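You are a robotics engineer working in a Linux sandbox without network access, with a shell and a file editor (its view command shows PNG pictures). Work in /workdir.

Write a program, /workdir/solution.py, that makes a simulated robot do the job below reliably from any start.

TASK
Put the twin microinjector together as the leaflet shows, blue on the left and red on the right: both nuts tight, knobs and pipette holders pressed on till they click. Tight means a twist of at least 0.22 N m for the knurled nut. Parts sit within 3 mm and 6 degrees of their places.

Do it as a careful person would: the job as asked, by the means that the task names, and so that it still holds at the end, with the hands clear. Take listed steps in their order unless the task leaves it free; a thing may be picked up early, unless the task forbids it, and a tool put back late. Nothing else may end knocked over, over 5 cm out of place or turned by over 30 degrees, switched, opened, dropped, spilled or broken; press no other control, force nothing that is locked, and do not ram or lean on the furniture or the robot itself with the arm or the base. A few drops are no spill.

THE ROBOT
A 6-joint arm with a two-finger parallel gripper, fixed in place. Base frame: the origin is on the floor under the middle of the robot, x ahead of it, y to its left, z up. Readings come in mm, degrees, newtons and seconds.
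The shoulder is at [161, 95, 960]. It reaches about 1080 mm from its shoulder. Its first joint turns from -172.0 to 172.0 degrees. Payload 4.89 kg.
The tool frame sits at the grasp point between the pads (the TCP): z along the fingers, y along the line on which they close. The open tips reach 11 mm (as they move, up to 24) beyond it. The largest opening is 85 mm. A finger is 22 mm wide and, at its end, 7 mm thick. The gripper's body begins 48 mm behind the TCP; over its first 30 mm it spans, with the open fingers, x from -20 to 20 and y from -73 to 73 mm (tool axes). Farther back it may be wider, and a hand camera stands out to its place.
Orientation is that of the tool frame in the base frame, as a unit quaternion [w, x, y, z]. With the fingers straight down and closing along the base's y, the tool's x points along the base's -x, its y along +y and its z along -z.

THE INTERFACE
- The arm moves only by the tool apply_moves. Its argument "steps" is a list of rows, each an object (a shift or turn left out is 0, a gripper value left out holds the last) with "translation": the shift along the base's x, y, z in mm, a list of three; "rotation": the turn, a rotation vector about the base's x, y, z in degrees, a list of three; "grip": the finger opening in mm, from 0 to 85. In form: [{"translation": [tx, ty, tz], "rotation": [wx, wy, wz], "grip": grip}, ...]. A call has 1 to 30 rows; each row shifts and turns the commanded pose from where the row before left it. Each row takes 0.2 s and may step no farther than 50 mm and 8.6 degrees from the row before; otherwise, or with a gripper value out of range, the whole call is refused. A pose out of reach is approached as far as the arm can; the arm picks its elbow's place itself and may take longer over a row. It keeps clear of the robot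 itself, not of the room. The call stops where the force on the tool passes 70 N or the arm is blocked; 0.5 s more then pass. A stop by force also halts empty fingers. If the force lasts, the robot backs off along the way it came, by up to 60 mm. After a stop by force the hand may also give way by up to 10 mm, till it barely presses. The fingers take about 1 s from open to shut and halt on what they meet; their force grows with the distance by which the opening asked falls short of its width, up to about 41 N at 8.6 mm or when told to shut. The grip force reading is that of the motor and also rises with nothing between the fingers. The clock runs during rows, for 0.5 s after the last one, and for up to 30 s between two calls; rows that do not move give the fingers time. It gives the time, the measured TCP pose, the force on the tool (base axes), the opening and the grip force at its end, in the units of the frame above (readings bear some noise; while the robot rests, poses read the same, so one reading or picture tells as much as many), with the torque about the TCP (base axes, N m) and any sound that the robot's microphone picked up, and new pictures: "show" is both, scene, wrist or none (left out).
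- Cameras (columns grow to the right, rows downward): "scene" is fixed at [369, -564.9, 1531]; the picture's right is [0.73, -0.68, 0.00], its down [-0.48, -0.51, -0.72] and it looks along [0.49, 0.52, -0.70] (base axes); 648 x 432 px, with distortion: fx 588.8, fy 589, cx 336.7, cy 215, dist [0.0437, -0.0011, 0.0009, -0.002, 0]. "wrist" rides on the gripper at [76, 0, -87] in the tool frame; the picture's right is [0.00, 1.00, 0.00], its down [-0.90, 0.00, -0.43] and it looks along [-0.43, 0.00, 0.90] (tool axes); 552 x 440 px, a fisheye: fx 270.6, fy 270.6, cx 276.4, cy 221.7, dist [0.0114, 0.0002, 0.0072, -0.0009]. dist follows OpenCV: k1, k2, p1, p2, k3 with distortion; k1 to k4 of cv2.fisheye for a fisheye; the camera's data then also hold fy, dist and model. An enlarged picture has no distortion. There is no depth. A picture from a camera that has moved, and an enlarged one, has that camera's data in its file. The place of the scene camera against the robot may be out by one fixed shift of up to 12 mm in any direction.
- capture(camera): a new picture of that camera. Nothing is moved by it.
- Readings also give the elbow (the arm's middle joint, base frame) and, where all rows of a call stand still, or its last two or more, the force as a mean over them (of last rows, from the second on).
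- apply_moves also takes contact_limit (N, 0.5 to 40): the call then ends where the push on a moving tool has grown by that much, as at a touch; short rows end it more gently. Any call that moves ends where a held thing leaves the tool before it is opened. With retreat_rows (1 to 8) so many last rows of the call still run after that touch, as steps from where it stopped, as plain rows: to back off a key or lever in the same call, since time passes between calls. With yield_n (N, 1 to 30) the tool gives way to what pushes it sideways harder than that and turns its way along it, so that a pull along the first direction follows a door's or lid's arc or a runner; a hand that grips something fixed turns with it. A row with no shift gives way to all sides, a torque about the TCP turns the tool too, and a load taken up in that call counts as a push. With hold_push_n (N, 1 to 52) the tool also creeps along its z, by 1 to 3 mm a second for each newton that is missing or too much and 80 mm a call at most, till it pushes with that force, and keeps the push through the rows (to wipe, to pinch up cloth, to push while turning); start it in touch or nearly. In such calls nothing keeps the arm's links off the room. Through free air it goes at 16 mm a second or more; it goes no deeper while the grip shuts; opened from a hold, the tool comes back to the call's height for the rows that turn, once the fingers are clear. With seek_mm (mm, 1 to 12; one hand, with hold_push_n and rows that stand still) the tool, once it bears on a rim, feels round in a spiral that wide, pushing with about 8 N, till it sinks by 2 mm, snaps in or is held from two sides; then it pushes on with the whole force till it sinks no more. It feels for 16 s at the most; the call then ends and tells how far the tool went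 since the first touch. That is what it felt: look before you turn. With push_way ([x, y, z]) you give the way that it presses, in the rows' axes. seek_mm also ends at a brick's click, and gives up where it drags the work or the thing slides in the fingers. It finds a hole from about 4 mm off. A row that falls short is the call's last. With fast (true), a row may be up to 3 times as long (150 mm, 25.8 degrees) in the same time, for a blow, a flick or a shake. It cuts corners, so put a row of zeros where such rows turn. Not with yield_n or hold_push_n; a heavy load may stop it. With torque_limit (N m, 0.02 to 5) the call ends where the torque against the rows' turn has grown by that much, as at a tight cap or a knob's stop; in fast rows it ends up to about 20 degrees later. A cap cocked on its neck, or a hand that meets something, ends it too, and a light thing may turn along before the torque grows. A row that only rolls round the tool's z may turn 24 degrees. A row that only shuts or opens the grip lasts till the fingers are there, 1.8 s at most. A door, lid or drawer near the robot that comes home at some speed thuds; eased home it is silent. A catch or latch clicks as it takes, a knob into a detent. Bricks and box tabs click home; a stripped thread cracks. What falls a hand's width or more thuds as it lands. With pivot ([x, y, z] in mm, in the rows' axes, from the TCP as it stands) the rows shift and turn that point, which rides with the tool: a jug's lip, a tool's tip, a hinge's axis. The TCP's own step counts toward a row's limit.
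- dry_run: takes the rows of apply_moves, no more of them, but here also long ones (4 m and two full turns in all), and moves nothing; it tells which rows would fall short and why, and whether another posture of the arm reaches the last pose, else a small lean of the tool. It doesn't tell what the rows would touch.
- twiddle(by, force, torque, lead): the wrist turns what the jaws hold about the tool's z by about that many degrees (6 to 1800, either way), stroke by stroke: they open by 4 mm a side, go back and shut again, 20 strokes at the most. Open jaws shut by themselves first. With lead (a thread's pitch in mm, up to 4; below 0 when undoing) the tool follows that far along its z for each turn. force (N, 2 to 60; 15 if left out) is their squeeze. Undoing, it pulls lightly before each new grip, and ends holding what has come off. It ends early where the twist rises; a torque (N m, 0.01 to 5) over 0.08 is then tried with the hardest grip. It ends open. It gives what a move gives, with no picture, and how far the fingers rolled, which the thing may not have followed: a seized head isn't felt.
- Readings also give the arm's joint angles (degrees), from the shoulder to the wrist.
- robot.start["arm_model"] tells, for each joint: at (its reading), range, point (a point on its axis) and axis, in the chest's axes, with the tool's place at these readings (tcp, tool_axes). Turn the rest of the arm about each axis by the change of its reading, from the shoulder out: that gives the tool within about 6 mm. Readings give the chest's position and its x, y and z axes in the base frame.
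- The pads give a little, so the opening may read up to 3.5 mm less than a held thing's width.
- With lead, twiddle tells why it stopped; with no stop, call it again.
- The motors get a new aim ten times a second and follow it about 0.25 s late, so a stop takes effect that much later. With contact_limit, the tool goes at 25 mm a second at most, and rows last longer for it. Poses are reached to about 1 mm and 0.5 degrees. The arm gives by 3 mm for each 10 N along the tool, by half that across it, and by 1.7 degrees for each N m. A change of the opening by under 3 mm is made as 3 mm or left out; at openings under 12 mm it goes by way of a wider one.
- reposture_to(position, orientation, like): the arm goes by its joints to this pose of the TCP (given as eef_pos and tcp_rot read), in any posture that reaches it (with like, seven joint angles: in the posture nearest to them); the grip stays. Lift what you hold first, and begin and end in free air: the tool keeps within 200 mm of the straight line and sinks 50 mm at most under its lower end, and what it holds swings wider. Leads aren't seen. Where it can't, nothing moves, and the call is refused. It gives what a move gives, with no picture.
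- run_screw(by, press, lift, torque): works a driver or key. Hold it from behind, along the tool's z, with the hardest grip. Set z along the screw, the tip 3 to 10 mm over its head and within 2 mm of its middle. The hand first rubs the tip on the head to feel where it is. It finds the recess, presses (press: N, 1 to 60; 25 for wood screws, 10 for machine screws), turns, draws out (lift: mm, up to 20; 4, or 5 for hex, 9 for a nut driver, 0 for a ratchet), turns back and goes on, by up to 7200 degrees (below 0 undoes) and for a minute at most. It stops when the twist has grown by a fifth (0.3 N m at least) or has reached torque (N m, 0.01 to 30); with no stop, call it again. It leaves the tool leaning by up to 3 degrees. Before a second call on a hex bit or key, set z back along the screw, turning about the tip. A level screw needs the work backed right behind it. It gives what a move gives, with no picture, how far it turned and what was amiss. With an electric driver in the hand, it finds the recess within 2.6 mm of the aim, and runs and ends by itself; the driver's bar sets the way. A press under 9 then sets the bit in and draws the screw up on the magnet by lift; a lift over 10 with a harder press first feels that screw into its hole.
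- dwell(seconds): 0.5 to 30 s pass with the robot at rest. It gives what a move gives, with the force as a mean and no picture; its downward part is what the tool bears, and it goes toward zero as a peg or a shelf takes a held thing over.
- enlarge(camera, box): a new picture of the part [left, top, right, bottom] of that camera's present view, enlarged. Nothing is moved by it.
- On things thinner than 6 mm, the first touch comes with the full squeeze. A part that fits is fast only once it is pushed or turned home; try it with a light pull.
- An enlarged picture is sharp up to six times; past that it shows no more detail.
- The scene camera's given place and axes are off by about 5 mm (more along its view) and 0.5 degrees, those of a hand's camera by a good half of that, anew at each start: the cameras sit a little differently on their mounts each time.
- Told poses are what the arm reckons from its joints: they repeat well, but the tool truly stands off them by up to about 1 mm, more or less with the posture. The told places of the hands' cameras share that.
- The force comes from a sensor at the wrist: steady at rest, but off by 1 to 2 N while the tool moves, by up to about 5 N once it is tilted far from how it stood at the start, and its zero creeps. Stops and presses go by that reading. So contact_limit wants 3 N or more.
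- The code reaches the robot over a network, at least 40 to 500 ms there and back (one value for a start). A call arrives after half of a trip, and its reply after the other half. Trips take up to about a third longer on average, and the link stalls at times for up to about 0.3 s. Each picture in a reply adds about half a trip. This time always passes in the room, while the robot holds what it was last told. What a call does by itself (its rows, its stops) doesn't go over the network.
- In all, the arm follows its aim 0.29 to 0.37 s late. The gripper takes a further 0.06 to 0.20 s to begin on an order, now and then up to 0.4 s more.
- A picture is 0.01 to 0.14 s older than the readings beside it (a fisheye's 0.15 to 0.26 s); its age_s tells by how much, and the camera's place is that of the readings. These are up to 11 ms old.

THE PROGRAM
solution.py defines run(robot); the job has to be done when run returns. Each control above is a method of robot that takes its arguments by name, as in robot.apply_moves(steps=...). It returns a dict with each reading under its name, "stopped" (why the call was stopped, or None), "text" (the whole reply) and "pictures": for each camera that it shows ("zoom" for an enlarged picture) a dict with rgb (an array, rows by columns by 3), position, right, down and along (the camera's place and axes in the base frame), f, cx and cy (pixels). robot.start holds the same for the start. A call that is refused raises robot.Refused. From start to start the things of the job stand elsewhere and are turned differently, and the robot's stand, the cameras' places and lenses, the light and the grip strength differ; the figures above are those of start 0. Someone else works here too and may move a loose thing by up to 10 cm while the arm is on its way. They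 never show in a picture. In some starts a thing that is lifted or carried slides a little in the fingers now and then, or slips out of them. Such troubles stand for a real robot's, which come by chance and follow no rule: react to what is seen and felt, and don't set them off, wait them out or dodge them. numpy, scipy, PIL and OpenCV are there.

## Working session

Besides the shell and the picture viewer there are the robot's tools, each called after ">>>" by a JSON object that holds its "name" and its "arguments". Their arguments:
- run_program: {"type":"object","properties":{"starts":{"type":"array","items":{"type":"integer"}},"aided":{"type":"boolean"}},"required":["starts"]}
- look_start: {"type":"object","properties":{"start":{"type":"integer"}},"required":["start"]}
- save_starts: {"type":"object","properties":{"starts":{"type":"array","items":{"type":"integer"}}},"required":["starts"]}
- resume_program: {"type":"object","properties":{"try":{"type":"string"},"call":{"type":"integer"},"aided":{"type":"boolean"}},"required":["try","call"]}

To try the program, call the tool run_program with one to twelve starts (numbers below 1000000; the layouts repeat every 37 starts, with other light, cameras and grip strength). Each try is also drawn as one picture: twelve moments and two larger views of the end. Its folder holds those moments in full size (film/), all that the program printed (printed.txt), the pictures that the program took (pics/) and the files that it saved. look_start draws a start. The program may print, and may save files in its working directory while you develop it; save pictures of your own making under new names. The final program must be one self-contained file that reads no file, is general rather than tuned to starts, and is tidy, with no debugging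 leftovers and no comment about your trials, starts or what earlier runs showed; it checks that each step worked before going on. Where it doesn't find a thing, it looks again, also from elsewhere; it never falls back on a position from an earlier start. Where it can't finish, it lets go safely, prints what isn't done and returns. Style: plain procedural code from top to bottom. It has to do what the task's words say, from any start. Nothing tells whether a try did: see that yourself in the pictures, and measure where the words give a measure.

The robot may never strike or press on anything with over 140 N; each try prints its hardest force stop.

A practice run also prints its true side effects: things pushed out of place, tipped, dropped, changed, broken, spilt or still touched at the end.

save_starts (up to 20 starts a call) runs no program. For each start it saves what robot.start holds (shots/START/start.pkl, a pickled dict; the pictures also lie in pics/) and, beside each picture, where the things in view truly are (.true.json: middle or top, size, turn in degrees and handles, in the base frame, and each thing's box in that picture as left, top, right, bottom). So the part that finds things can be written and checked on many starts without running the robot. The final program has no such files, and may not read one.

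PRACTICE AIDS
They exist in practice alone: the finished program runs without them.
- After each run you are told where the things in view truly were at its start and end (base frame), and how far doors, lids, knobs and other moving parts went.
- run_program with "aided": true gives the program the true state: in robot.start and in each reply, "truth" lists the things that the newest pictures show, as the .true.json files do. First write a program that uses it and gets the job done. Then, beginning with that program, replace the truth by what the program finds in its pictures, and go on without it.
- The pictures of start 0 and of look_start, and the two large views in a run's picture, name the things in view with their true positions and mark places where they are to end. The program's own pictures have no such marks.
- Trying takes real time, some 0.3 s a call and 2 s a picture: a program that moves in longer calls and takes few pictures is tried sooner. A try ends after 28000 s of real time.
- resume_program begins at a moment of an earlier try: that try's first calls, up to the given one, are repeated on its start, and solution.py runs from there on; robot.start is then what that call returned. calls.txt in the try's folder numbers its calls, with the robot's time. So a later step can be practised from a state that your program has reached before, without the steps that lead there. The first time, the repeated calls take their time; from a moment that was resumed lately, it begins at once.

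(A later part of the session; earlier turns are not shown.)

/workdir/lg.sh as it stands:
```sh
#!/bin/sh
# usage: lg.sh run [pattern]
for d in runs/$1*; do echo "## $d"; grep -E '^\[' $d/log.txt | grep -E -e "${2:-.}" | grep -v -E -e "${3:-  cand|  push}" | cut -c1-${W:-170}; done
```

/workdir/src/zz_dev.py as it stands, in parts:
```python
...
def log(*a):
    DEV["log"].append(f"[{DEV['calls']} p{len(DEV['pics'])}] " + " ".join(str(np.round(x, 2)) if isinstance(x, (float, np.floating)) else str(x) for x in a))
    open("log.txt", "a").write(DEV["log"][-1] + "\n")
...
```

>>> {"name": "run_program", "arguments": {"starts": [5,6,8,11,1,46], "aided": true}}

```text
start 5: the program ran to its end; ended at 936 s after 434 calls; force stops 0; side effects: none; picture: runs/019_start5/film.png
truly, at the start (base frame, mm): seal ring middle [778.0, 72.0, 747.0], turned -151.0 degrees; injector barrel middle [886.0, 294.0, 774.0], turned 164.0 degrees; blue piston middle [787.0, 272.0, 774.0], turned 149.0 degrees; seal ring middle [700.0, -433.0, 747.0], turned 149.0 degrees; injector barrel middle [878.0, -251.0, 774.0], turned -14.0 degrees; red piston middle [849.0, -450.0, 774.0], turned -100.0 degrees; knurled nut middle [749.0, 146.0, 756.0], turned -100.0 degrees; blue knob middle [868.0, 108.0, 752.0], turned 53.0 degrees; blue pipette holder middle [835.0, 235.0, 793.0], turned -90.0 degrees; knurled nut middle [794.0, -218.0, 756.0], turned 104.0 degrees; red knob middle [741.0, -351.0, 752.0], turned -130.0 degrees; red pipette holder middle [805.0, -320.0, 793.0], turned -90.0 degrees
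truly, at the end (base frame, mm): injector barrel middle [717.0, -32.0, 820.0], turned 149.0 degrees; blue piston middle [717.0, -32.0, 842.0], turned 134.0 degrees; injector barrel middle [717.0, -128.0, 820.0], turned 1.0 degrees; red piston middle [716.0, -128.0, 842.0], turned -70.0 degrees; knurled nut middle [716.0, -32.0, 784.0], turned -122.0 degrees; blue knob middle [717.0, -32.0, 872.0], turned 38.0 degrees; blue pipette holder middle [666.0, -4.0, 813.0], turned -105.0 degrees; knurled nut middle [716.0, -128.0, 784.0], turned 117.0 degrees; red knob middle [716.0, -128.0, 872.0], turned -22.0 degrees; red pipette holder middle [666.0, -156.0, 813.0], turned -60.0 degrees; injector base middle [700.0, -80.0, 771.0], turned -90.0 degrees; injector kit board middle [775.0, -80.0, 761.0], turned -90.0 degrees
The injector is assembled.

start 6: the program ran to its end; ended at 960 s after 426 calls; force stops 0; side effects: none; picture: runs/019_start6/film.png
truly, at the start (base frame, mm): seal ring middle [910.0, 19.0, 747.0], turned -147.0 degrees; injector barrel middle [931.0, -79.0, 774.0], turned -89.0 degrees; blue piston middle [718.0, 202.0, 774.0], turned -171.0 degrees; seal ring middle [877.0, -60.0, 747.0], turned 35.0 degrees; injector barrel middle [899.0, -228.0, 774.0], turned -128.0 degrees; red piston middle [783.0, -267.0, 774.0], turned -45.0 degrees; knurled nut middle [776.0, 209.0, 756.0], turned 39.0 degrees; blue knob middle [959.0, 117.0, 752.0], turned -105.0 degrees; blue pipette holder middle [885.0, 235.0, 793.0], turned -90.0 degrees; knurled nut middle [845.0, -245.0, 756.0], turned -90.0 degrees; red knob middle [907.0, -422.0, 752.0], turned 48.0 degrees; red pipette holder middle [855.0, -320.0, 793.0], turned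 -90.0 degrees; injector base middle [750.0, -80.0, 771.0], turned -90.0 degrees; injector kit board middle [825.0, -80.0, 761.0], turned -90.0 degrees
truly, at the end (base frame, mm): injector barrel middle [766.0, -32.0, 820.0], turned -89.0 degrees; blue piston middle [766.0, -32.0, 842.0], turned 175.0 degrees; injector barrel middle [766.0, -128.0, 820.0], turned -114.0 degrees; red piston middle [766.0, -128.0, 842.0], turned -30.0 degrees; knurled nut middle [766.0, -32.0, 784.0], turned 12.0 degrees; blue knob middle [766.0, -32.0, 872.0], turned -120.0 degrees; blue pipette holder middle [716.0, -4.0, 813.0], turned -105.0 degrees; knurled nut middle [766.0, -128.0, 784.0], turned -66.0 degrees; red knob middle [766.0, -128.0, 872.0], turned 79.0 degrees; red pipette holder middle [716.0, -156.0, 813.0], turned -75.0 degrees; injector base middle [750.0, -80.0, 771.0], turned -90.0 degrees; injector kit board middle [825.0, -80.0, 761.0], turned -90.0 degrees
The injector is assembled.

start 8: the program ran to its end; ended at 895 s after 408 calls; force stops 0; side effects: none; picture: runs/019_start8/film.png
truly, at the start (base frame, mm): seal ring middle [681.0, 227.0, 747.0], turned 106.0 degrees; injector barrel middle [946.0, 235.0, 774.0], turned -108.0 degrees; blue piston middle [883.0, 379.0, 774.0], turned 28.0 degrees; seal ring middle [924.0, -220.0, 747.0], turned 58.0 degrees; injector barrel middle [947.0, 49.0, 774.0], turned -15.0 degrees; red piston middle [896.0, -141.0, 774.0], turned 166.0 degrees; knurled nut middle [718.0, 365.0, 756.0], turned -104.0 degrees; blue knob middle [836.0, 227.0, 752.0], turned -156.0 degrees; blue pipette holder middle [885.0, 335.0, 793.0], turned -90.0 degrees; knurled nut middle [845.0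, -145.0, 756.0], turned -90.0 degrees; red knob middle [910.0, -287.0, 752.0], turned -34.0 degrees; red pipette holder middle [855.0, -220.0, 793.0], turned -90.0 degrees; injector base middle [750.0, 20.0, 771.0], turned -90.0 degrees
truly, at the end (base frame, mm): injector barrel middle [766.0, 68.0, 820.0], turned -123.0 degrees; blue piston middle [765.0, 68.0, 842.0], turned -33.0 degrees; injector barrel middle [766.0, -28.0, 820.0], turned -15.0 degrees; red piston middle [766.0, -28.0, 842.0], turned -179.0 degrees; knurled nut middle [766.0, 68.0, 784.0], turned -142.0 degrees; blue knob middle [765.0, 68.0, 872.0], turned 133.0 degrees; blue pipette holder middle [716.0, 96.0, 813.0], turned -120.0 degrees; knurled nut middle [766.0, -28.0, 784.0], turned -63.0 degrees; red knob middle [766.0, -28.0, 872.0], turned -19.0 degrees; red pipette holder middle [716.0, -56.0, 813.0], turned -75.0 degrees; injector base middle [750.0, 20.0, 771.0], turned -90.0 degrees; injector kit board middle [825.0, 20.0, 761.0], turned -90.0 degrees
red ring: the ring did not come up with the fingers
The injector is assembled.

start 11: the program ran to its end; ended at 991 s after 450 calls; force stops 0; side effects: none; picture: runs/019_start11/film.png
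truly, at the start (base frame, mm): seal ring middle [974.0, 373.0, 747.0], turned 33.0 degrees; injector barrel middle [801.0, 224.0, 774.0], turned 42.0 degrees; blue piston middle [679.0, -104.0, 774.0], turned -40.0 degrees; seal ring middle [668.0, -217.0, 746.0], turned 176.0 degrees; injector barrel middle [771.0, -409.0, 748.0], turned -1.0 degrees; red piston middle [932.0, -192.0, 774.0], turned -93.0 degrees; knurled nut middle [714.0, 311.0, 756.0], turned 107.0 degrees; blue knob middle [898.0, 289.0, 752.0], turned 94.0 degrees; blue pipette holder middle [885.0, 335.0, 793.0], turned -90.0 degrees; knurled nut middle [843.0, -38.0, 756.0], turned 8.0 degrees; red knob middle [849.0, -281.0, 752.0], turned -167.0 degrees; red pipette holder middle [855.0, -220.0, 793.0], turned -90.0 degrees
truly, at the end (base frame, mm): injector barrel middle [766.0, 67.0, 820.0], turned 26.0 degrees; blue piston middle [766.0, 67.0, 842.0], turned -24.0 degrees; injector barrel middle [767.0, -28.0, 820.0], turned 75.0 degrees; red piston middle [767.0, -28.0, 842.0], turned -78.0 degrees; knurled nut middle [766.0, 68.0, 784.0], turned 67.0 degrees; blue knob middle [766.0, 67.0, 872.0], turned 35.0 degrees; blue pipette holder middle [716.0, 96.0, 813.0], turned -120.0 degrees; knurled nut middle [766.0, -28.0, 784.0], turned -13.0 degrees; red knob middle [767.0, -28.0, 872.0], turned -123.0 degrees; red pipette holder middle [716.0, -56.0, 813.0], turned -75.0 degrees; injector base middle [750.0, 20.0, 771.0], turned -90.0 degrees; injector kit board middle [825.0, 20.0, 761.0], turned -90.0 degrees
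The injector is assembled.

start 1: the program ran to its end; ended at 949 s after 408 calls; force stops 0; side effects: none; picture: runs/019_start1/film.png
truly, at the start (base frame, mm): seal ring middle [662.0, -156.0, 744.0], turned 158.0 degrees; injector barrel middle [958.0, -70.0, 774.0], turned -174.0 degrees; blue piston middle [960.0, 246.0, 774.0], turned -127.0 degrees; seal ring middle [687.0, -332.0, 747.0], turned 167.0 degrees; injector barrel middle [739.0, -456.0, 774.0], turned -9.0 degrees; red piston middle [954.0, -376.0, 774.0], turned -59.0 degrees; knurled nut middle [785.0, 310.0, 754.0], turned 32.0 degrees; blue knob middle [801.0, 154.0, 752.0], turned 1.0 degrees; blue pipette holder middle [885.0, 235.0, 793.0], turned -90.0 degrees; knurled nut middle [849.0, -156.0, 756.0], turned -147.0 degrees; red knob middle [900.0, -410.0, 752.0], turned -179.0 degrees; red pipette holder middle [855.0, -320.0, 793.0], turned -90.0 degrees
truly, at the end (base frame, mm): injector barrel middle [766.0, -32.0, 820.0], turned -174.0 degrees; blue piston middle [766.0, -32.0, 842.0], turned -142.0 degrees; injector barrel middle [766.0, -128.0, 820.0], turned 15.0 degrees; red piston middle [766.0, -128.0, 842.0], turned 141.0 degrees; knurled nut middle [766.0, -32.0, 784.0], turned -31.0 degrees; blue knob middle [766.0, -32.0, 872.0], turned 1.0 degrees; blue pipette holder middle [716.0, -4.0, 813.0], turned -105.0 degrees; knurled nut middle [766.0, -128.0, 784.0], turned -152.0 degrees; red knob middle [766.0, -128.0, 872.0], turned -149.0 degrees; red pipette holder middle [716.0, -156.0, 814.0], turned -75.0 degrees; injector base middle [750.0, -80.0, 771.0], turned -90.0 degrees; injector kit board middle [825.0, -80.0, 761.0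], turned -90.0 degrees
The injector is assembled.

start 46: the program ran to its end; ended at 881 s after 403 calls; force stops 0; side effects: none; picture: runs/019_start46/film.png
truly, at the start (base frame, mm): seal ring middle [657.0, -287.0, 746.0], turned -17.0 degrees; injector barrel middle [977.0, -304.0, 774.0], turned -150.0 degrees; blue piston middle [750.0, -440.0, 774.0], turned 68.0 degrees; seal ring middle [400.0, -788.0, 739.0], turned -92.0 degrees; injector barrel middle [557.0, -712.0, 774.0], turned 72.0 degrees; red piston middle [578.0, -636.0, 774.0], turned -147.0 degrees; knurled nut middle [844.0, -313.0, 756.0], turned 147.0 degrees; blue knob middle [895.0, -464.0, 752.0], turned 146.0 degrees; blue pipette holder middle [933.0, -318.0, 793.0], turned -135.0 degrees; knurled nut middle [630.0, -587.0, 756.0], turned 31.0 degrees; red knob middle [472.0, -733.0, 752.0], turned -99.0 degrees; red pipette holder middle [520.0, -689.0, 793.0], turned -135.0 degrees
truly, at the end (base frame, mm): injector barrel middle [660.0, -422.0, 820.0], turned 165.0 degrees; blue piston middle [660.0, -423.0, 842.0], turned 53.0 degrees; injector barrel middle [593.0, -490.0, 820.0], turned 88.0 degrees; red piston middle [593.0, -490.0, 842.0], turned -147.0 degrees; knurled nut middle [661.0, -423.0, 784.0], turned 110.0 degrees; blue knob middle [660.0, -423.0, 872.0], turned 147.0 degrees; blue pipette holder middle [645.0, -367.0, 813.0], turned -165.0 degrees; knurled nut middle [593.0, -491.0, 784.0], turned -9.0 degrees; red knob middle [593.0, -490.0, 872.0], turned -54.0 degrees; red pipette holder middle [538.0, -475.0, 813.0], turned -120.0 degrees; injector base middle [615.0, -445.0, 771.0], turned -135.0 degrees; injector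 kit board middle [668.0, -498.0, 761.0], turned -135.0 degrees
The injector is assembled.
```

```bash
cd /workdir; ./lg.sh 019_ 'TROUBLE|SEEK|pressed|aside|refound|thud|crack|real|close|cal ' ; cat > st.py <<'E'
import re,sys,glob,numpy as np
S={}
def vec(t): return np.array(t.split(),float)
for d in sorted(sum((glob.glob(f'runs/{a}*') for a in sys.argv[1:]),[])):
    kind=None
    for l in open(d+'/log.txt'):
        m=re.match(r'\[\d+ p\d+\] (\S+) (.*)',l)
        if not m: continue
        w,r=m.groups();V=[vec(t) for t in re.findall(r'\[([-\d. e]+)\]',r)];T=r.split()
        if w=='====': kind=T[0]
        add=lambda k,v:S.setdefault(k,{}).setdefault(kind,[]).append(v)
        if w=='pre': add('pre score',float(T[1]));add('pre shift',np.linalg.norm(V[0]))
        if w=='held':
            add('held score',float(T[1]));add('held shift',np.linalg.norm(V[0]))
            if np.linalg.norm(V[0])>1.5: print(d,l.strip()[:150])
        if w=='inspect': add('insp score',float(T[2]));add('insp z',V[0][2]);add('insp xy',np.linalg.norm(V[0][:2]));add('insp tilt',float(r.split(']')[1].split()[0]))
        if w=='play': add('play score',float(T[1]));add('play',np.linalg.norm(V[0]))
        if w=='base': add('base score',float(T[0]));add('base shift',np.linalg.norm(V[0][:2]))
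        if w=='grip': add('gap',float(T[0]));add('grip force',float(T[1]))
        if w=='aim': add('aim tries',float(T[0]))
        if w=='pushed': add('pushed z',V[0][2]);add('pushed xy',np.linalg.norm(V[0][:2]))
for k,v in S.items(): print('%-11s'%k,'  '.join('%s %.2f/%.2f/%.2f'%(n[:3],min(x),np.median(x),max(x)) for n,x in v.items()))
E
python st.py 019_
```

```text
## runs/019_start1
[15 p8] cal [749.76 -79.58  -0.04 734.92] [ 1.47 -2.82 -4.59  0.13  0.02 -0.2 ]
[69 p35]     close 0.71 [-87.48 -75.88   9.04] 23
[75 p38]     close 0.57 [ 34.6  389.66  19.41] 17
[90 p41] SEEK [ -0.09   0.35 -20.75] [-0.8   0.2   6.47] stopped in row 3: it sank and bears again, or is held from two sides; the commanded pose is now the measured one 
[408 p104] real 1841.12 cpu 45.01 sim 948.8
## runs/019_start11
[15 p8] cal [750.48  20.    -0.21 734.98] [-1.28  1.5   2.09  0.16  0.01 -0.26]
[69 p35]     close 0.72 [ -81.7  -237.42   11.47] 36
[75 p38]     close 0.37 [  21.92 -429.25   12.39] 93
[123 p46] SEEK [  1.52  -0.41 -21.43] [-0.3   0.17  6.82] stopped in row 3: it sank and bears again, or is held from two sides; the commanded pose is now the measured one
[172 p56] SEEK [ -0.34   0.13 -10.65] [0.15 0.03 7.04] stopped in row 3: it sank and bears again, or is held from two sides; the commanded pose is now the measured one d 
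[356 p88] pressed [ 0.45 -0.16 -2.36] 1.34 True True
[450 p106] real 1978.23 cpu 72.92 sim 990.8
## runs/019_start46
[15 p8] cal [ 615.99 -444.87  -44.94  735.05] [ 2.3  -0.99  1.09  0.15  0.13 -0.02]
[69 p35]     close 0.68 [-82.48 140.87  11.17] 36
[83 p38] SEEK [ -0.3    0.19 -20.51] [-1.22  0.47  5.7 ] stopped in row 3: it sank and bears again, or is held from two sides; the commanded pose is now the measured one 
[403 p101] real 1816.95 cpu 46.76 sim 881.4
## runs/019_start5
[15 p8] cal [700.13 -80.6   -0.03 735.03] [ 1.25 -0.3   2.87  0.04  0.28  0.02]
[372 p88] pressed [-0.39 -0.01 -2.  ] 1.34 True True
[434 p100] real 1849.43 cpu 44.33 sim 935.9
## runs/019_start6
[15 p8] cal [751.68 -80.41  -0.08 735.15] [ 1.61  0.68  5.48  0.18 -0.07 -0.02]
[78 p35] SEEK [  0.44   0.65 -21.61] [-0.51  0.08  6.79] stopped in row 3: it sank and bears again, or is held from two sides; the commanded pose is now the measured one 
[334 p82] pressed [ 0.13  0.43 -2.49] 2.21 True True
[426 p100] real 1886.16 cpu 46.32 sim 960.4
## runs/019_start8
[15 p8] cal [749.78  21.07   0.1  734.98] [-2.23 -3.41 -0.43  0.12 -0.31 -0.01]
[94 p38] TROUBLE the ring did not come up with the fingers
[408 p98] real 1754.54 cpu 47.93 sim 895.4
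runs/019_start8 [146 p49] held barrel 0.35 [-0.2  0.5 -2.3] 0.2 [766.17 -26.66 871.55] true [766.0, -28.0, 865.0] 0
runs/019_start8 [243 p66] held piston 0.47 [0.2 0.6 1.4] 0.0 [765.72  69.86 918.3 ] true [766.0, 69.0, 918.0] 0
pre score   rin 0.62/0.72/0.76  bar 0.39/0.41/0.43  nut 0.56/0.63/0.66  pis 0.52/0.57/0.61  kno 0.54/0.58/0.65  hol 0.43/0.50/0.53
pre shift   rin 0.19/0.31/0.91  bar 0.29/0.39/0.77  nut 0.06/0.33/0.63  pis 0.13/0.30/0.66  kno 0.14/0.60/0.93  hol 0.07/0.36/0.68
gap         rin 25.20/25.40/25.90  bar 22.00/22.70/22.90  nut 41.10/42.05/42.40  pis 21.50/21.90/22.10  kno 40.30/41.10/41.30  hol 12.70/12.85/13.30
grip force  rin 4.00/4.40/8.70  bar 17.60/22.70/29.30  nut 34.80/39.30/45.10  pis 36.60/39.80/46.20  kno 36.30/39.25/45.10  hol 36.70/39.60/45.90
held score  rin 0.54/0.57/0.63  bar 0.35/0.42/0.46  nut 0.56/0.59/0.62  pis 0.47/0.49/0.54  kno 0.52/0.58/0.64  hol 0.43/0.46/0.52
held shift  rin 0.14/0.47/0.73  bar 0.14/0.58/2.36  nut 0.22/0.38/0.79  pis 0.14/0.65/1.54  kno 0.00/0.44/0.87  hol 0.14/0.26/0.65
base score  rin 0.72/0.75/0.76  bar 0.49/0.76/0.77  nut 0.74/0.76/0.77  pis 0.44/0.75/0.77  kno 0.75/0.76/0.76  hol 0.70/0.74/0.76
base shift  rin 0.04/0.33/0.50  bar 0.13/0.25/1.03  nut 0.03/0.19/0.74  pis 0.07/0.28/0.59  kno 0.03/0.27/0.67  hol 0.09/0.32/0.79
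aim tries   rin 0.00/1.00/6.00  bar 0.00/1.50/5.00  nut 0.00/1.50/6.00  pis 0.00/1.00/7.00  kno 0.00/1.50/5.00  hol 0.00/2.00/3.00
pushed z    rin -0.91/-0.21/0.28  bar -0.43/-0.04/6.17  nut -0.28/-0.05/0.51  pis -0.62/-0.07/0.11  kno -4.00/-0.01/1.10  hol -0.52/-0.11/0.82
pushed xy   rin 0.06/0.39/1.55  bar 0.13/0.41/0.69  nut 0.08/0.34/0.72  pis 0.27/0.48/1.09  kno 0.15/0.49/1.18  hol 0.13/0.37/0.70
insp score  rin 0.47/0.50/0.51  bar 0.36/0.38/0.38  nut 0.45/0.49/0.52  pis 0.35/0.37/0.40  kno 0.61/0.63/0.65  hol 0.38/0.39/0.41
insp z      rin -0.17/0.14/1.07  bar -0.24/0.34/1.23  nut 0.06/0.28/1.18  pis -0.28/0.15/1.01  kno -0.11/0.39/2.21  hol -0.30/-0.06/0.87
insp xy     rin 0.27/0.51/0.70  bar 0.01/0.61/0.90  nut 0.03/0.31/0.46  pis 0.10/0.67/1.30  kno 0.17/0.53/1.49  hol 0.09/0.40/0.71
insp tilt   rin 0.21/0.56/0.93  bar 0.04/0.08/0.22  nut 0.03/0.32/0.64  pis 0.31/0.60/1.71  kno 0.06/0.30/0.75  hol 0.07/0.33/0.56
play score  nut 0.33/0.34/0.35  pis 0.29/0.33/0.35  kno 0.34/0.39/0.50
play        nut 0.17/0.30/0.69  pis 0.17/0.32/0.64  kno 0.27/0.39/0.67
```

View /workdir/runs/019_start11/film.png

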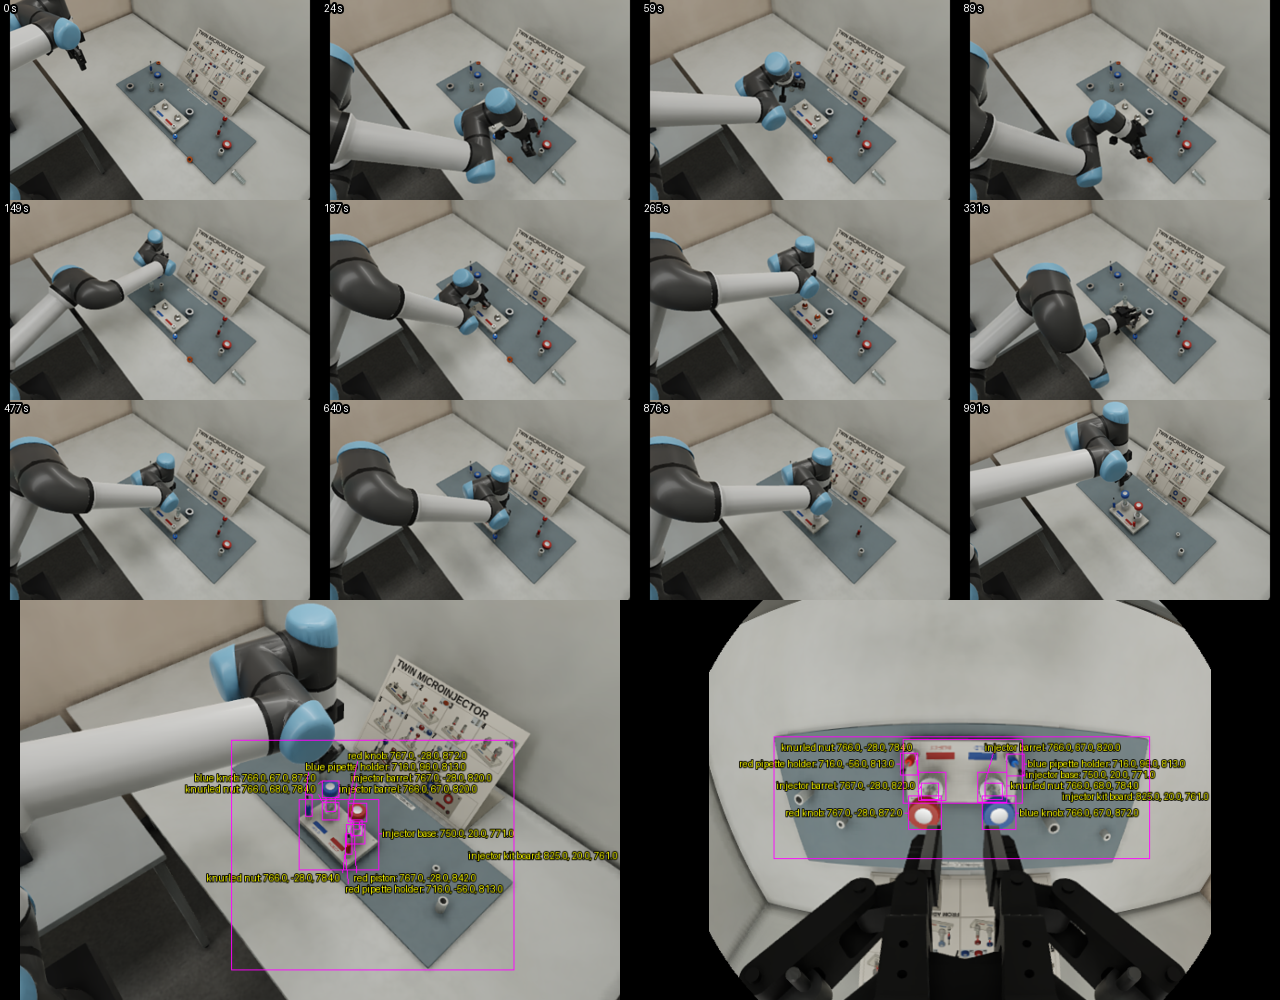

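```bash
cd /workdir && ls && wc -l src/*.py && cat build.sh lg.sh
```

```text
build.sh
cal0.py
cal12.npy
devlib.py
dv.py
ex1.py
ex2.py
ex3.py
ex4.py
ex5.py
ex6.py
ex7.py
ex8.py
grid.py
lg.sh
mont.py
ms.py
pics
prof.py
runs
shots
solution.py
src
src_v1
st.py
start0
t1.py
t10.py
t11.py
t2.py
t3.py
t4.py
t5.py
t6.py
t7.py
t8.py
t9.py
x1.py
x2.py
  109 src/a_head.py
  243 src/b_vision.py
  216 src/c_arm.py
  108 src/d_look.py
  120 src/e_find.py
  141 src/f_grasp.py
  320 src/g_fit.py
   41 src/zz_dev.py
 1298 total
cd /workdir; cat src/[a-y]_*.py src/zz_dev.py $1 > solution.py; python -c "import solution"
#!/bin/sh
# usage: lg.sh run [pattern]
for d in runs/$1*; do echo "## $d"; grep -E '^\[' $d/log.txt | grep -E -e "${2:-.}" | grep -v -E -e "${3:-  cand|  push}" | cut -c1-${W:-170}; done
```

```bash
cd /workdir && cat src/a_head.py src/b_vision.py
```

```text
"""Assemble the twin microinjector as its leaflet shows.

The hand camera finds the base by its two coloured labels, is calibrated on them and then maps the loose parts by
matching their outlines. Each part is looked at again, gripped, measured in the fingers, fitted by feel and checked.
Lengths are in mm, angles in degrees, forces in N. A part's pose is the middle of its foot and its axis. The kit's
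frame has its origin on the table under the middle of the base, x towards the leaflet and y towards the blue side.
"""
from functools import lru_cache
from itertools import product
from types import SimpleNamespace

import cv2
import numpy as np
from scipy.optimize import least_squares
from scipy.spatial.transform import Rotation

UP = np.array([0.0, 0.0, 1.0])
SHOULDER = np.array([60.0, 0.0, 960.0])
TABLE = 735.0
SIDES = {"blue": 1, "red": -1}

# Where the kit's fixed features lie in its own frame; those of the base are given for the blue side.
BOARD, PLATE, STAND_FLOOR, STAND_TOP = 8.0, 30.0, 12.0, 29.3
BASE_HALVES = (55.0, 95.0)
LABEL_X, LABEL_Y = (-36.0, -24.0), (10.9, 57.1)
SPIGOT, SOCKET = (16.0, 48.0), (-34.0, 76.0)
BOARD_X, BOARD_Y = (-80.0, 230.0), (-380.0, 380.0)
HOLDER_STANDS = {"blue": (135.0, 315.0), "red": (105.0, -240.0)}
TUBES = [(90.0, 170.0), (40.0, -310.0)]

# body: stacked cylinders (radius, from, to, bore); rims: circles (radius, height) that show as edges;
# marks: circles drawn as dark lines; face: the stretch of the body that is gripped and bears the colour.
SHAPES = {
    "ring": dict(body=[(13.5, 0, 7, 6.4), (12.5, 7, 8, 7.5)], face=0, score=0.7,
                 rims=[(13.35, 0.8), (13.35, 6.8), (6.45, 6.8), (6.45, 0.9)], squash=0.955),
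    "barrel": dict(body=[(14.6, 0, 3.4, 6.5), (11.5, 3.4, 62, 6.5)], face=1, score=0.4,
                   rims=[(14.5, 0), (14.5, 3.4), (11.2, 61.7)], marks=[(11.45, z) for z in range(20, 57, 6)]),
    "nut": dict(body=[(21.1, 0, 24, 17), (19.6, 24, 27, 12.3)], face=0, score=0.6,
                rims=[(21.1, 0.2), (19.45, 27), (12.6, 26.9)]),
    "piston": dict(body=[(5.85, 0, 40, 0), (11, 40, 52, 0), (4.4, 52, 62, 0)], face=1, score=0.5,
                   rims=[(5.8, 1.2), (10.85, 39.9), (10.9, 51.1), (4.45, 51.9), (4.35, 61.2)]),
    "knob": dict(body=[(20.8, 0, 16.2, 0), (19.1, 16.2, 18, 0)], face=0, score=0.6,
                 rims=[(20.5, 0.1), (18.92, 18), (10.92, 18.25)]),
    "holder": dict(body=[(3.45, 0, 18, 0), (6.55, 18, 50, 0), (1.9, 50, 82, 0), (2.9, 82, 92, 0)], face=1, score=0.45,
                   rims=[(2.3, 0), (3.4, 1.1), (5.85, 18), (4.95, 50), (2.9, 81.7), (2.9, 91.1)]),
}
# In the leaflet's order. on: the part that takes it; mouth, rest, seat: the height of its foot where it enters, comes
# to bear and is home; pads: the stretch that the pads should cover; grip: the opening asked; push: the force.
FITS = {
    "ring": dict(at=SPIGOT, mouth=65, rest=46, seat=46, pads=(1.3, 8), grip=24.2, push=4),
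    "barrel": dict(at=SPIGOT, mouth=65, rest=54, seat=54, pads=(26, 62), grip=18, push=6),
    "nut": dict(at=SPIGOT, on="barrel", mouth=94, rest=42, seat=35.8, pads=(9, 23), grip=0, push=4),
    "piston": dict(at=SPIGOT, on="barrel", mouth=116, rest=76, seat=76, pads=(41.5, 52), grip=0, push=22),
    "knob": dict(at=SPIGOT, on="piston", mouth=138, rest=128, seat=128, pads=(3, 16.5), grip=0, push=28),
    "holder": dict(at=SOCKET, mouth=50, rest=32, seat=32, pads=(22.5, 50), grip=0, push=40),
}
CLICKING = ("knob", "holder")
NUT_TORQUE, NUT_PITCH = 0.3, 2.0
STAND_OFF, HOVER = 65.0, 38.0
PARTS = {("ring", "orange"): 2, ("knob", "blue"): 1, ("knob", "red"): 1, ("piston", "blue"): 1, ("piston", "red"): 1,
         ("holder", "blue"): 1, ("holder", "red"): 1, ("nut", "plain"): 2, ("barrel", "plain"): 2}
PAINTS = ["orange", "blue", "red", "plain"]


class Trouble(Exception):
    """A step did not work out; the message says how."""


class Lost(Trouble):
    """Things are not where the map has them."""


def unit(v):
    return v / np.maximum(np.linalg.norm(v, axis=-1, keepdims=True), 1e-9)


def cross(a, b):
    return np.array([a[1] * b[2] - a[2] * b[1], a[2] * b[0] - a[0] * b[2], a[0] * b[1] - a[1] * b[0]], float)


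def turn(axis, degrees):
    return Rotation.from_rotvec(np.asarray(axis, float) * degrees, degrees=True).as_matrix()


def angle(a, b):
    return np.degrees(np.arccos(np.clip(np.dot(a, b), -1, 1)))


def make_part(kind, paint, foot, axis=UP):
    return SimpleNamespace(kind=kind, paint=paint, foot=foot, axis=axis)


def height(kind):
    return SHAPES[kind]["body"][-1][2]


def middle(part):
    return part.foot + part.axis * height(part.kind) / 2


def on_kit(kit, x, y, z):
    """Base-frame points from the kit's frame; kit is (x, y, turn, height of the table)."""
    c, s = np.cos(np.radians(kit[2])), np.sin(np.radians(kit[2]))
    return np.stack(np.broadcast_arrays(kit[0] + c * x - s * y, kit[1] + s * x + c * y, kit[3] + z), -1)


def in_kit(kit, points):
    return (points - kit[[0, 1, 3]]) @ turn(UP, kit[2])


# ---------------------------------------------------------------- pictures and outline matching

def white_balance(rgb):
    """Gains that make the bright, pale parts of a picture grey."""
    pixels = cv2.blur(rgb, (5, 5)).reshape(-1, 3).astype(np.float32)
    pixels = pixels[(pixels.max(1) < 248) & (np.ptp(pixels, axis=1) < 0.3 * pixels.max(1))]
    white = np.median(pixels[pixels.sum(1) >= np.percentile(pixels.sum(1), 75)], 0)
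    return white.mean() / white


def make_view(picture, mount, gripped=False):
    """A picture with its camera, corrected by the mounting error (shift and turn in the camera's axes)."""
    axes = np.stack([picture["right"], picture["down"], picture["along"]], 1)
    return SimpleNamespace(rgb=picture["rgb"], eye=picture["position"] + axes @ mount[:3], f=picture["f"],
                           axes=axes @ turn(mount[3:], 1), centre=np.array([picture["cx"], picture["cy"]]),
                           fisheye=picture["dist"] if picture.get("model") == "fisheye" else None,
                           gripped=gripped, maps={})


def project(view, points):
    q = (points - view.eye) @ view.axes
    if view.fisheye is None:
        return view.f * q[..., :2] / q[..., 2:] + view.centre
    r = np.hypot(q[..., 0], q[..., 1]) + 1e-9
    t = np.arctan2(r, q[..., 2])
    t = t * np.polyval([*view.fisheye[::-1], 1], t * t)
    return view.f * q[..., :2] * (t / r)[..., None] + view.centre


def sample(image, pixels):
    return cv2.remap(image, pixels.astype(np.float32), None, cv2.INTER_LINEAR)


def paint_masks(rgb):
    """How far each pixel has each of PAINTS, from 0 to 1."""
    r, g, b = cv2.split(cv2.GaussianBlur(rgb.astype(np.float32), (0, 0), 0.8))
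    warm = np.clip(((r - np.maximum(g, b)) / (r + g + 20) - 0.12) / 0.1, 0, 1)
    yellow = np.clip(((g - b) / (np.abs(r - b) + 5) - 0.11) / 0.08, 0, 1)
    blue = np.clip(((b - r) / (b + r + 20) - 0.14) / 0.1, 0, 1)
    return cv2.merge([warm * yellow, blue, warm * (1 - yellow), 1 - np.maximum(warm, blue)])


def crest(strength, cos2, sin2, noise):
    """The crests of a strength picture, evened out in contrast, as vectors of twice their normal's angle."""
    half = np.arctan2(sin2, cos2) / 2
    step = 2 * np.stack([np.cos(half), np.sin(half)], -1)
    grid = np.stack(np.meshgrid(np.arange(strength.shape[1]), np.arange(strength.shape[0])), -1)
    sharp = np.maximum(strength - (sample(strength, grid + step) + sample(strength, grid - step)) / 2, 0)
    sharp /= cv2.dilate(sharp, np.ones((3, 3))) + noise
    sharp[:3] = sharp[-3:] = sharp[:, :3] = sharp[:, -3:] = 0
    return [sharp * np.cos(2 * half), sharp * np.sin(2 * half)]


def feature_maps(view, blur):
    """Edges and dark lines of a view, spread by so many pixels, and its paints; all in 255ths."""
    if not view.maps:
        image = cv2.GaussianBlur(np.log(view.rgb.astype(np.float32) + 25), (0, 0), 1.1)
        gx, gy = cv2.Sobel(image, -1, 1, 0) / 8, cv2.Sobel(image, -1, 0, 1) / 8
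        xx, xy, yy = (gx * gx).mean(2), (gx * gy).mean(2), (gy * gy).mean(2)
        slope = np.sqrt(np.hypot(xx - yy, 2 * xy))
        edges = crest(slope, xx - yy, 2 * xy, 0.008)
        xx, xy, yy = (cv2.Sobel(image.mean(2), -1, *order) / 4 for order in ((2, 0), (1, 1), (0, 2)))
        valley = np.maximum((xx + yy + np.hypot(xx - yy, 2 * xy)) / 2 - 0.5 * slope, 0)
        view.maps["lines"] = np.int16(255 * cv2.merge(edges + crest(valley, xx - yy, 2 * xy, 0.008)))
        view.maps["paints"] = np.uint8(255 * cv2.GaussianBlur(paint_masks(view.rgb), (0, 0), 1.5))
    blur = 2 ** (max(round(2 * np.log2(blur)), -1) / 2)
    if blur not in view.maps:
        lines = cv2.GaussianBlur(view.maps["lines"] * np.float32(np.hypot(blur, 1) / 255), (0, 0), blur)
        squares = lines * lines
        damping = 255 / np.sqrt(np.sqrt(1 + (squares[..., ::2] + squares[..., 1::2]) ** 2))
        view.maps[blur] = np.int16(lines * np.repeat(damping, 2, 2))
    return view.maps[blur], view.maps["paints"]


def in_picture(view, pixels):
    return ((pixels > 3) & (pixels < np.array(view.rgb.shape[1::-1]) - 4)).all(-1)


@lru_cache(None)
def outline_model(kind, gripped):
    """Sample points of a shape, with x towards the eye, and which of them show from each elevation."""
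    shape = SHAPES[kind]
    rows = []
    for role, circles in (("rim", shape["rims"]), ("mark", shape.get("marks", []))):
        for r, z in circles:
            count = 4 * int(3 + r / 4)
            for a in (np.arange(count) + 0.5) * 2 * np.pi / count:
                size = r * 2 * np.pi / count
                rows.append((role, r * np.cos(a), r * np.sin(a), z, -size * np.sin(a), size * np.cos(a), 0))
    for r, z0, z1, _ in shape["body"]:
        count = int((z1 - z0) / 4.5)
        rows += [("side", 0, y, z0 + (k + 0.5) * (z1 - z0) / count, 0, 0, (z1 - z0) / count)
                 for k in range(count) for y in (-r, r)]
    r, z0, z1, _ = shape["body"][shape["face"]]
    for a in np.radians(np.arange(15, 360, 30)):
        rows += [("paint", k * r * np.cos(a), k * r * np.sin(a), z, 0, 0, 0)
                 for k, z in ((0.78, z0), (1, (z0 + z1) / 2), (0.78, height(kind) if shape["face"] == 0 else z1))]
    role = np.array([row[0] for row in rows])
    numbers = np.array([row[1:] for row in rows], np.float32)
    points, tangents = numbers[:, :3], numbers[:, 3:]
    shown = []
    for elevation in np.radians(np.arange(-90, 96, 5)):
        eye = 250 * np.array([np.cos(elevation), 0, np.sin(elevation)]) + UP * height(kind) / 2
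        ray = points[:, None] + unit(eye - points)[:, None] * np.arange(2, 90, 1.0)[:, None]
        radius, z = np.hypot(ray[..., 0], ray[..., 1]), ray[..., 2]
        hidden = np.zeros(len(points), bool)
        for r, z0, z1, bore in shape["body"][:1 if kind == "barrel" else None]:
            hidden |= ((radius < r - 0.3) & (radius > (bore + 0.3 if bore else -1)) & (z > z0) & (z < z1)).any(1)
        faint = (points[:, 0] < 0) & (kind == "barrel")
        shown.append(~hidden * np.where(faint, 0.5, 1))
    if gripped:
        r, z0, z1, _ = shape["body"][shape["face"]]
        shown = np.array(shown) * ((np.abs(points[:, 1]) < r - 1.4) | (points[:, 2] < z0 - 1) | (points[:, 2] > z1 + 1) | (role == "paint"))
        points[:, 1] *= shape.get("squash", 1)
    return role, points, tangents, np.array(shown, np.float32)


def outline(view, kind, feet, axes):
    """For many poses of a shape: the pixels of its sample points, their tangents, and how far they show."""
    role, points, tangents, shown = outline_model(kind, view.gripped)
    feet, axes = ((feet - view.eye) @ view.axes).astype(np.float32), (axes @ view.axes).astype(np.float32)
    towards = -(feet + axes * np.float32(height(kind) / 2))
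    along = (towards * axes).sum(1)
    across = towards - axes * along[:, None] + np.float32(1e-3)
    distance = np.linalg.norm(across, axis=1)
    frame = np.stack([unit(across), np.cross(axes, unit(across)), axes], 1)
    local = np.repeat(points[None], len(feet), 0)
    side = role == "side"
    grazing = np.minimum(np.abs(points[side, 1]) / distance[:, None], 1)
    local[:, side, 0] = np.abs(points[side, 1]) * grazing
    local[:, side, 1] *= np.sqrt(1 - grazing ** 2)
    q, t = local @ frame + feet[:, None], tangents @ frame
    flat = q[..., :2] / q[..., 2:]
    level = (np.degrees(np.arctan2(along, distance)) + 90) / 5
    low, share = level.astype(int), (level % 1)[:, None]
    weight = shown[low] * (1 - share) + shown[low + 1] * share
    return flat * np.float32(view.f) + view.centre.astype(np.float32), t[..., :2] - flat * t[..., 2:], weight


def agreement(pairs, tangents):
    """How well sampled edge vectors run along the given tangents, and the tangents' lengths."""
    tx, ty = tangents[..., 0], tangents[..., 1]
    square = tx * tx + ty * ty + 1e-9
    return (pairs[..., 0] * (ty * ty - tx * tx) - pairs[..., 1] * 2 * tx * ty) / square, np.sqrt(square)


def part_score(views, kind, paint, feet, axes, slack):
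    """How well the views show such a part at each pose, from 0 to 1, with edges up to slack mm off."""
    role = outline_model(kind, False)[0]
    total, cover = np.zeros(len(feet)), np.zeros(len(feet))
    middles = feet + axes * height(kind) / 2
    for view in views:
        chosen = np.flatnonzero(in_picture(view, project(view, middles)))
        for batch in (chosen[k:k + 2000] for k in range(0, len(chosen), 2000)):
            lines, paints = feature_maps(view, slack * view.f / np.median((middles[chosen] - view.eye) @ view.axes[:, 2]))
            pixels, tangents, weight = outline(view, kind, feet[batch], axes[batch])
            found = sample(lines, pixels) / np.float32(255)
            match, length = agreement(np.where((role == "mark")[:, None], found[..., 2:], found[..., :2]), tangents)
            length *= weight / (length * weight).sum(1, keepdims=True)
            patch = weight[:, role == "paint"] + 1e-3
            colour = sample(paints, pixels[:, role == "paint"])[..., PAINTS.index(paint)] / 255
            total[batch] += (match * length).sum(1) * np.clip((colour * patch).sum(1) / patch.sum(1) / 0.6, 0.05, 1)
            cover[batch] += (length * in_picture(view, pixels)).sum(1)
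    return total / np.maximum(cover, min(len(views), 3) * 0.9)


def climb(score, start, steps, slacks, count=240):
    """Maximise score(trials, slack) by drawing trials round the best ones; the rows of steps span the search."""
    random = np.random.default_rng(0)
    steps = np.array(steps, float)
    centre, spread = np.zeros(len(steps)), np.eye(len(steps))
    for slack in slacks:
        for _ in range(5):
            draws = centre + random.standard_normal((count, len(steps))) @ np.linalg.cholesky(spread).T
            best = draws[np.argsort(-score(start + draws @ steps, slack))[:count // 8]]
            spread = 0.3 * spread + 0.8 * (best - centre).T @ (best - centre) / len(best)
            centre = best.mean(0)
    result = start + centre @ steps
    return result, score(result[None], slacks[-1])[0]


def fit_part(views, part, shifts, tilts, slacks=(1.5, 0.8, 0.4, 0.25), doubt=None):
    """The part at the nearby pose that suits the views best; doubt(feet, axes) is taken off the score."""
    half = height(part.kind) / 2

    def score(trials, slack):
        axes = unit(trials[:, 3:])
        feet = trials[:, :3] - axes * half
        return part_score(views, part.kind, part.paint, feet, axes, slack) - (doubt(feet, axes) if doubt else 0)

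    steps = [[*v, 0, 0, 0] for v in shifts] + [[0, 0, 0, *np.radians(v)] for v in tilts]
    best, _ = climb(score, np.r_[middle(part), part.axis], steps, slacks)
    axis = unit(best[3:])
    found = make_part(part.kind, part.paint, best[:3] - axis * half, axis)
    found.score = seen(views, found)
    return found


def seen(views, part, slack=0.6):
    return part_score(views, part.kind, part.paint, part.foot[None], part.axis[None], slack)[0]


def fit_labels(view, kit, reach, rise=0.0):
    """The kit pose that suits the labels in a view best, sought about reach mm round kit, and its score."""
    (x0, x1), (y0, y1) = LABEL_X, LABEL_Y
    rows = [(x, y * side, 0, 1) for side in (1, -1) for x in (x0, x1) for y in np.linspace(y0 + 2, y1 - 2, 12)]
    rows += [(x, y * side, 1, 0) for side in (1, -1) for y in (y0, y1) for x in np.linspace(x0 + 2, x1 - 2, 6)]
    x, y, dx, dy = np.array(rows).T
    inside = np.linspace(y0 + 4, y1 - 4, 5)

    def score(trials, slack):
        lines, paints = feature_maps(view, slack * view.f / np.linalg.norm(on_kit(kit, x0, 0, PLATE) - view.eye))
        kits = trials.T[..., None]
        here, ahead = (project(view, on_kit(kits, x + k * dx, y + k * dy, PLATE)) for k in (0, 1))
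        edges = agreement(sample(lines, here) / 255, ahead - here)[0].mean(1)
        colour = sum(sample(paints, project(view, on_kit(kits, (x0 + x1) / 2, inside * side, PLATE)))
                     [..., PAINTS.index(paint)].mean(1) for paint, side in SIDES.items()) / 510
        return edges * (0.5 + 0.5 * colour) + 0.2 * (colour - 1)

    steps = np.diag([reach, reach, reach * 0.7, rise])[:4 if rise else 3]
    return climb(score, kit, steps, [v for v in (3, 1.5, 0.7) if v <= reach] + [0.4, 0.3])


def spot_labels(view):
    """Rough kit poses from pairs of a blue and a red patch that lie like the labels on a pale plate."""
    x, y = np.meshgrid(np.arange(-450, 451, 1.5), np.arange(-450, 451, 1.5))
    ground = np.stack([x + view.eye[0], y + view.eye[1], np.full_like(x, TABLE + PLATE)], -1)
    masks = paint_masks(sample(view.rgb, project(view, ground)))
    patches = []
    for paint in SIDES:
        _, _, stats, centres = cv2.connectedComponentsWithStats(np.uint8(masks[..., PAINTS.index(paint)] > 0.4))
        areas = stats[:, cv2.CC_STAT_AREA] * 1.5 ** 2
        patches.append(centres[(areas > 200) & (areas < 1000)] * 1.5 - 450 + view.eye[:2])
    kits = []
    for blue, red in product(*patches):
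        if abs(np.linalg.norm(blue - red) - sum(LABEL_Y)) < 7:
            yaw = np.degrees(np.arctan2(red[0] - blue[0], blue[1] - red[1]))
            kit = np.r_[on_kit([*(blue + red) / 2, yaw, TABLE], -np.mean(LABEL_X), 0, 0)[:2], yaw, TABLE]
            plate, board = (sample(view.rgb, project(view, on_kit(kit, *np.meshgrid(xs, ys), z)))[..., 0]
                            for xs, ys, z in (([-12, 45], [-15, 0, 15], PLATE), ([90, 130], [-90, -30, 30, 90], BOARD)))
            kits.append((np.median(plate) / (np.median(board) + 5), kit))
    return [kit for contrast, kit in sorted(kits, key=lambda entry: -entry[0]) if contrast > 1.2]
```

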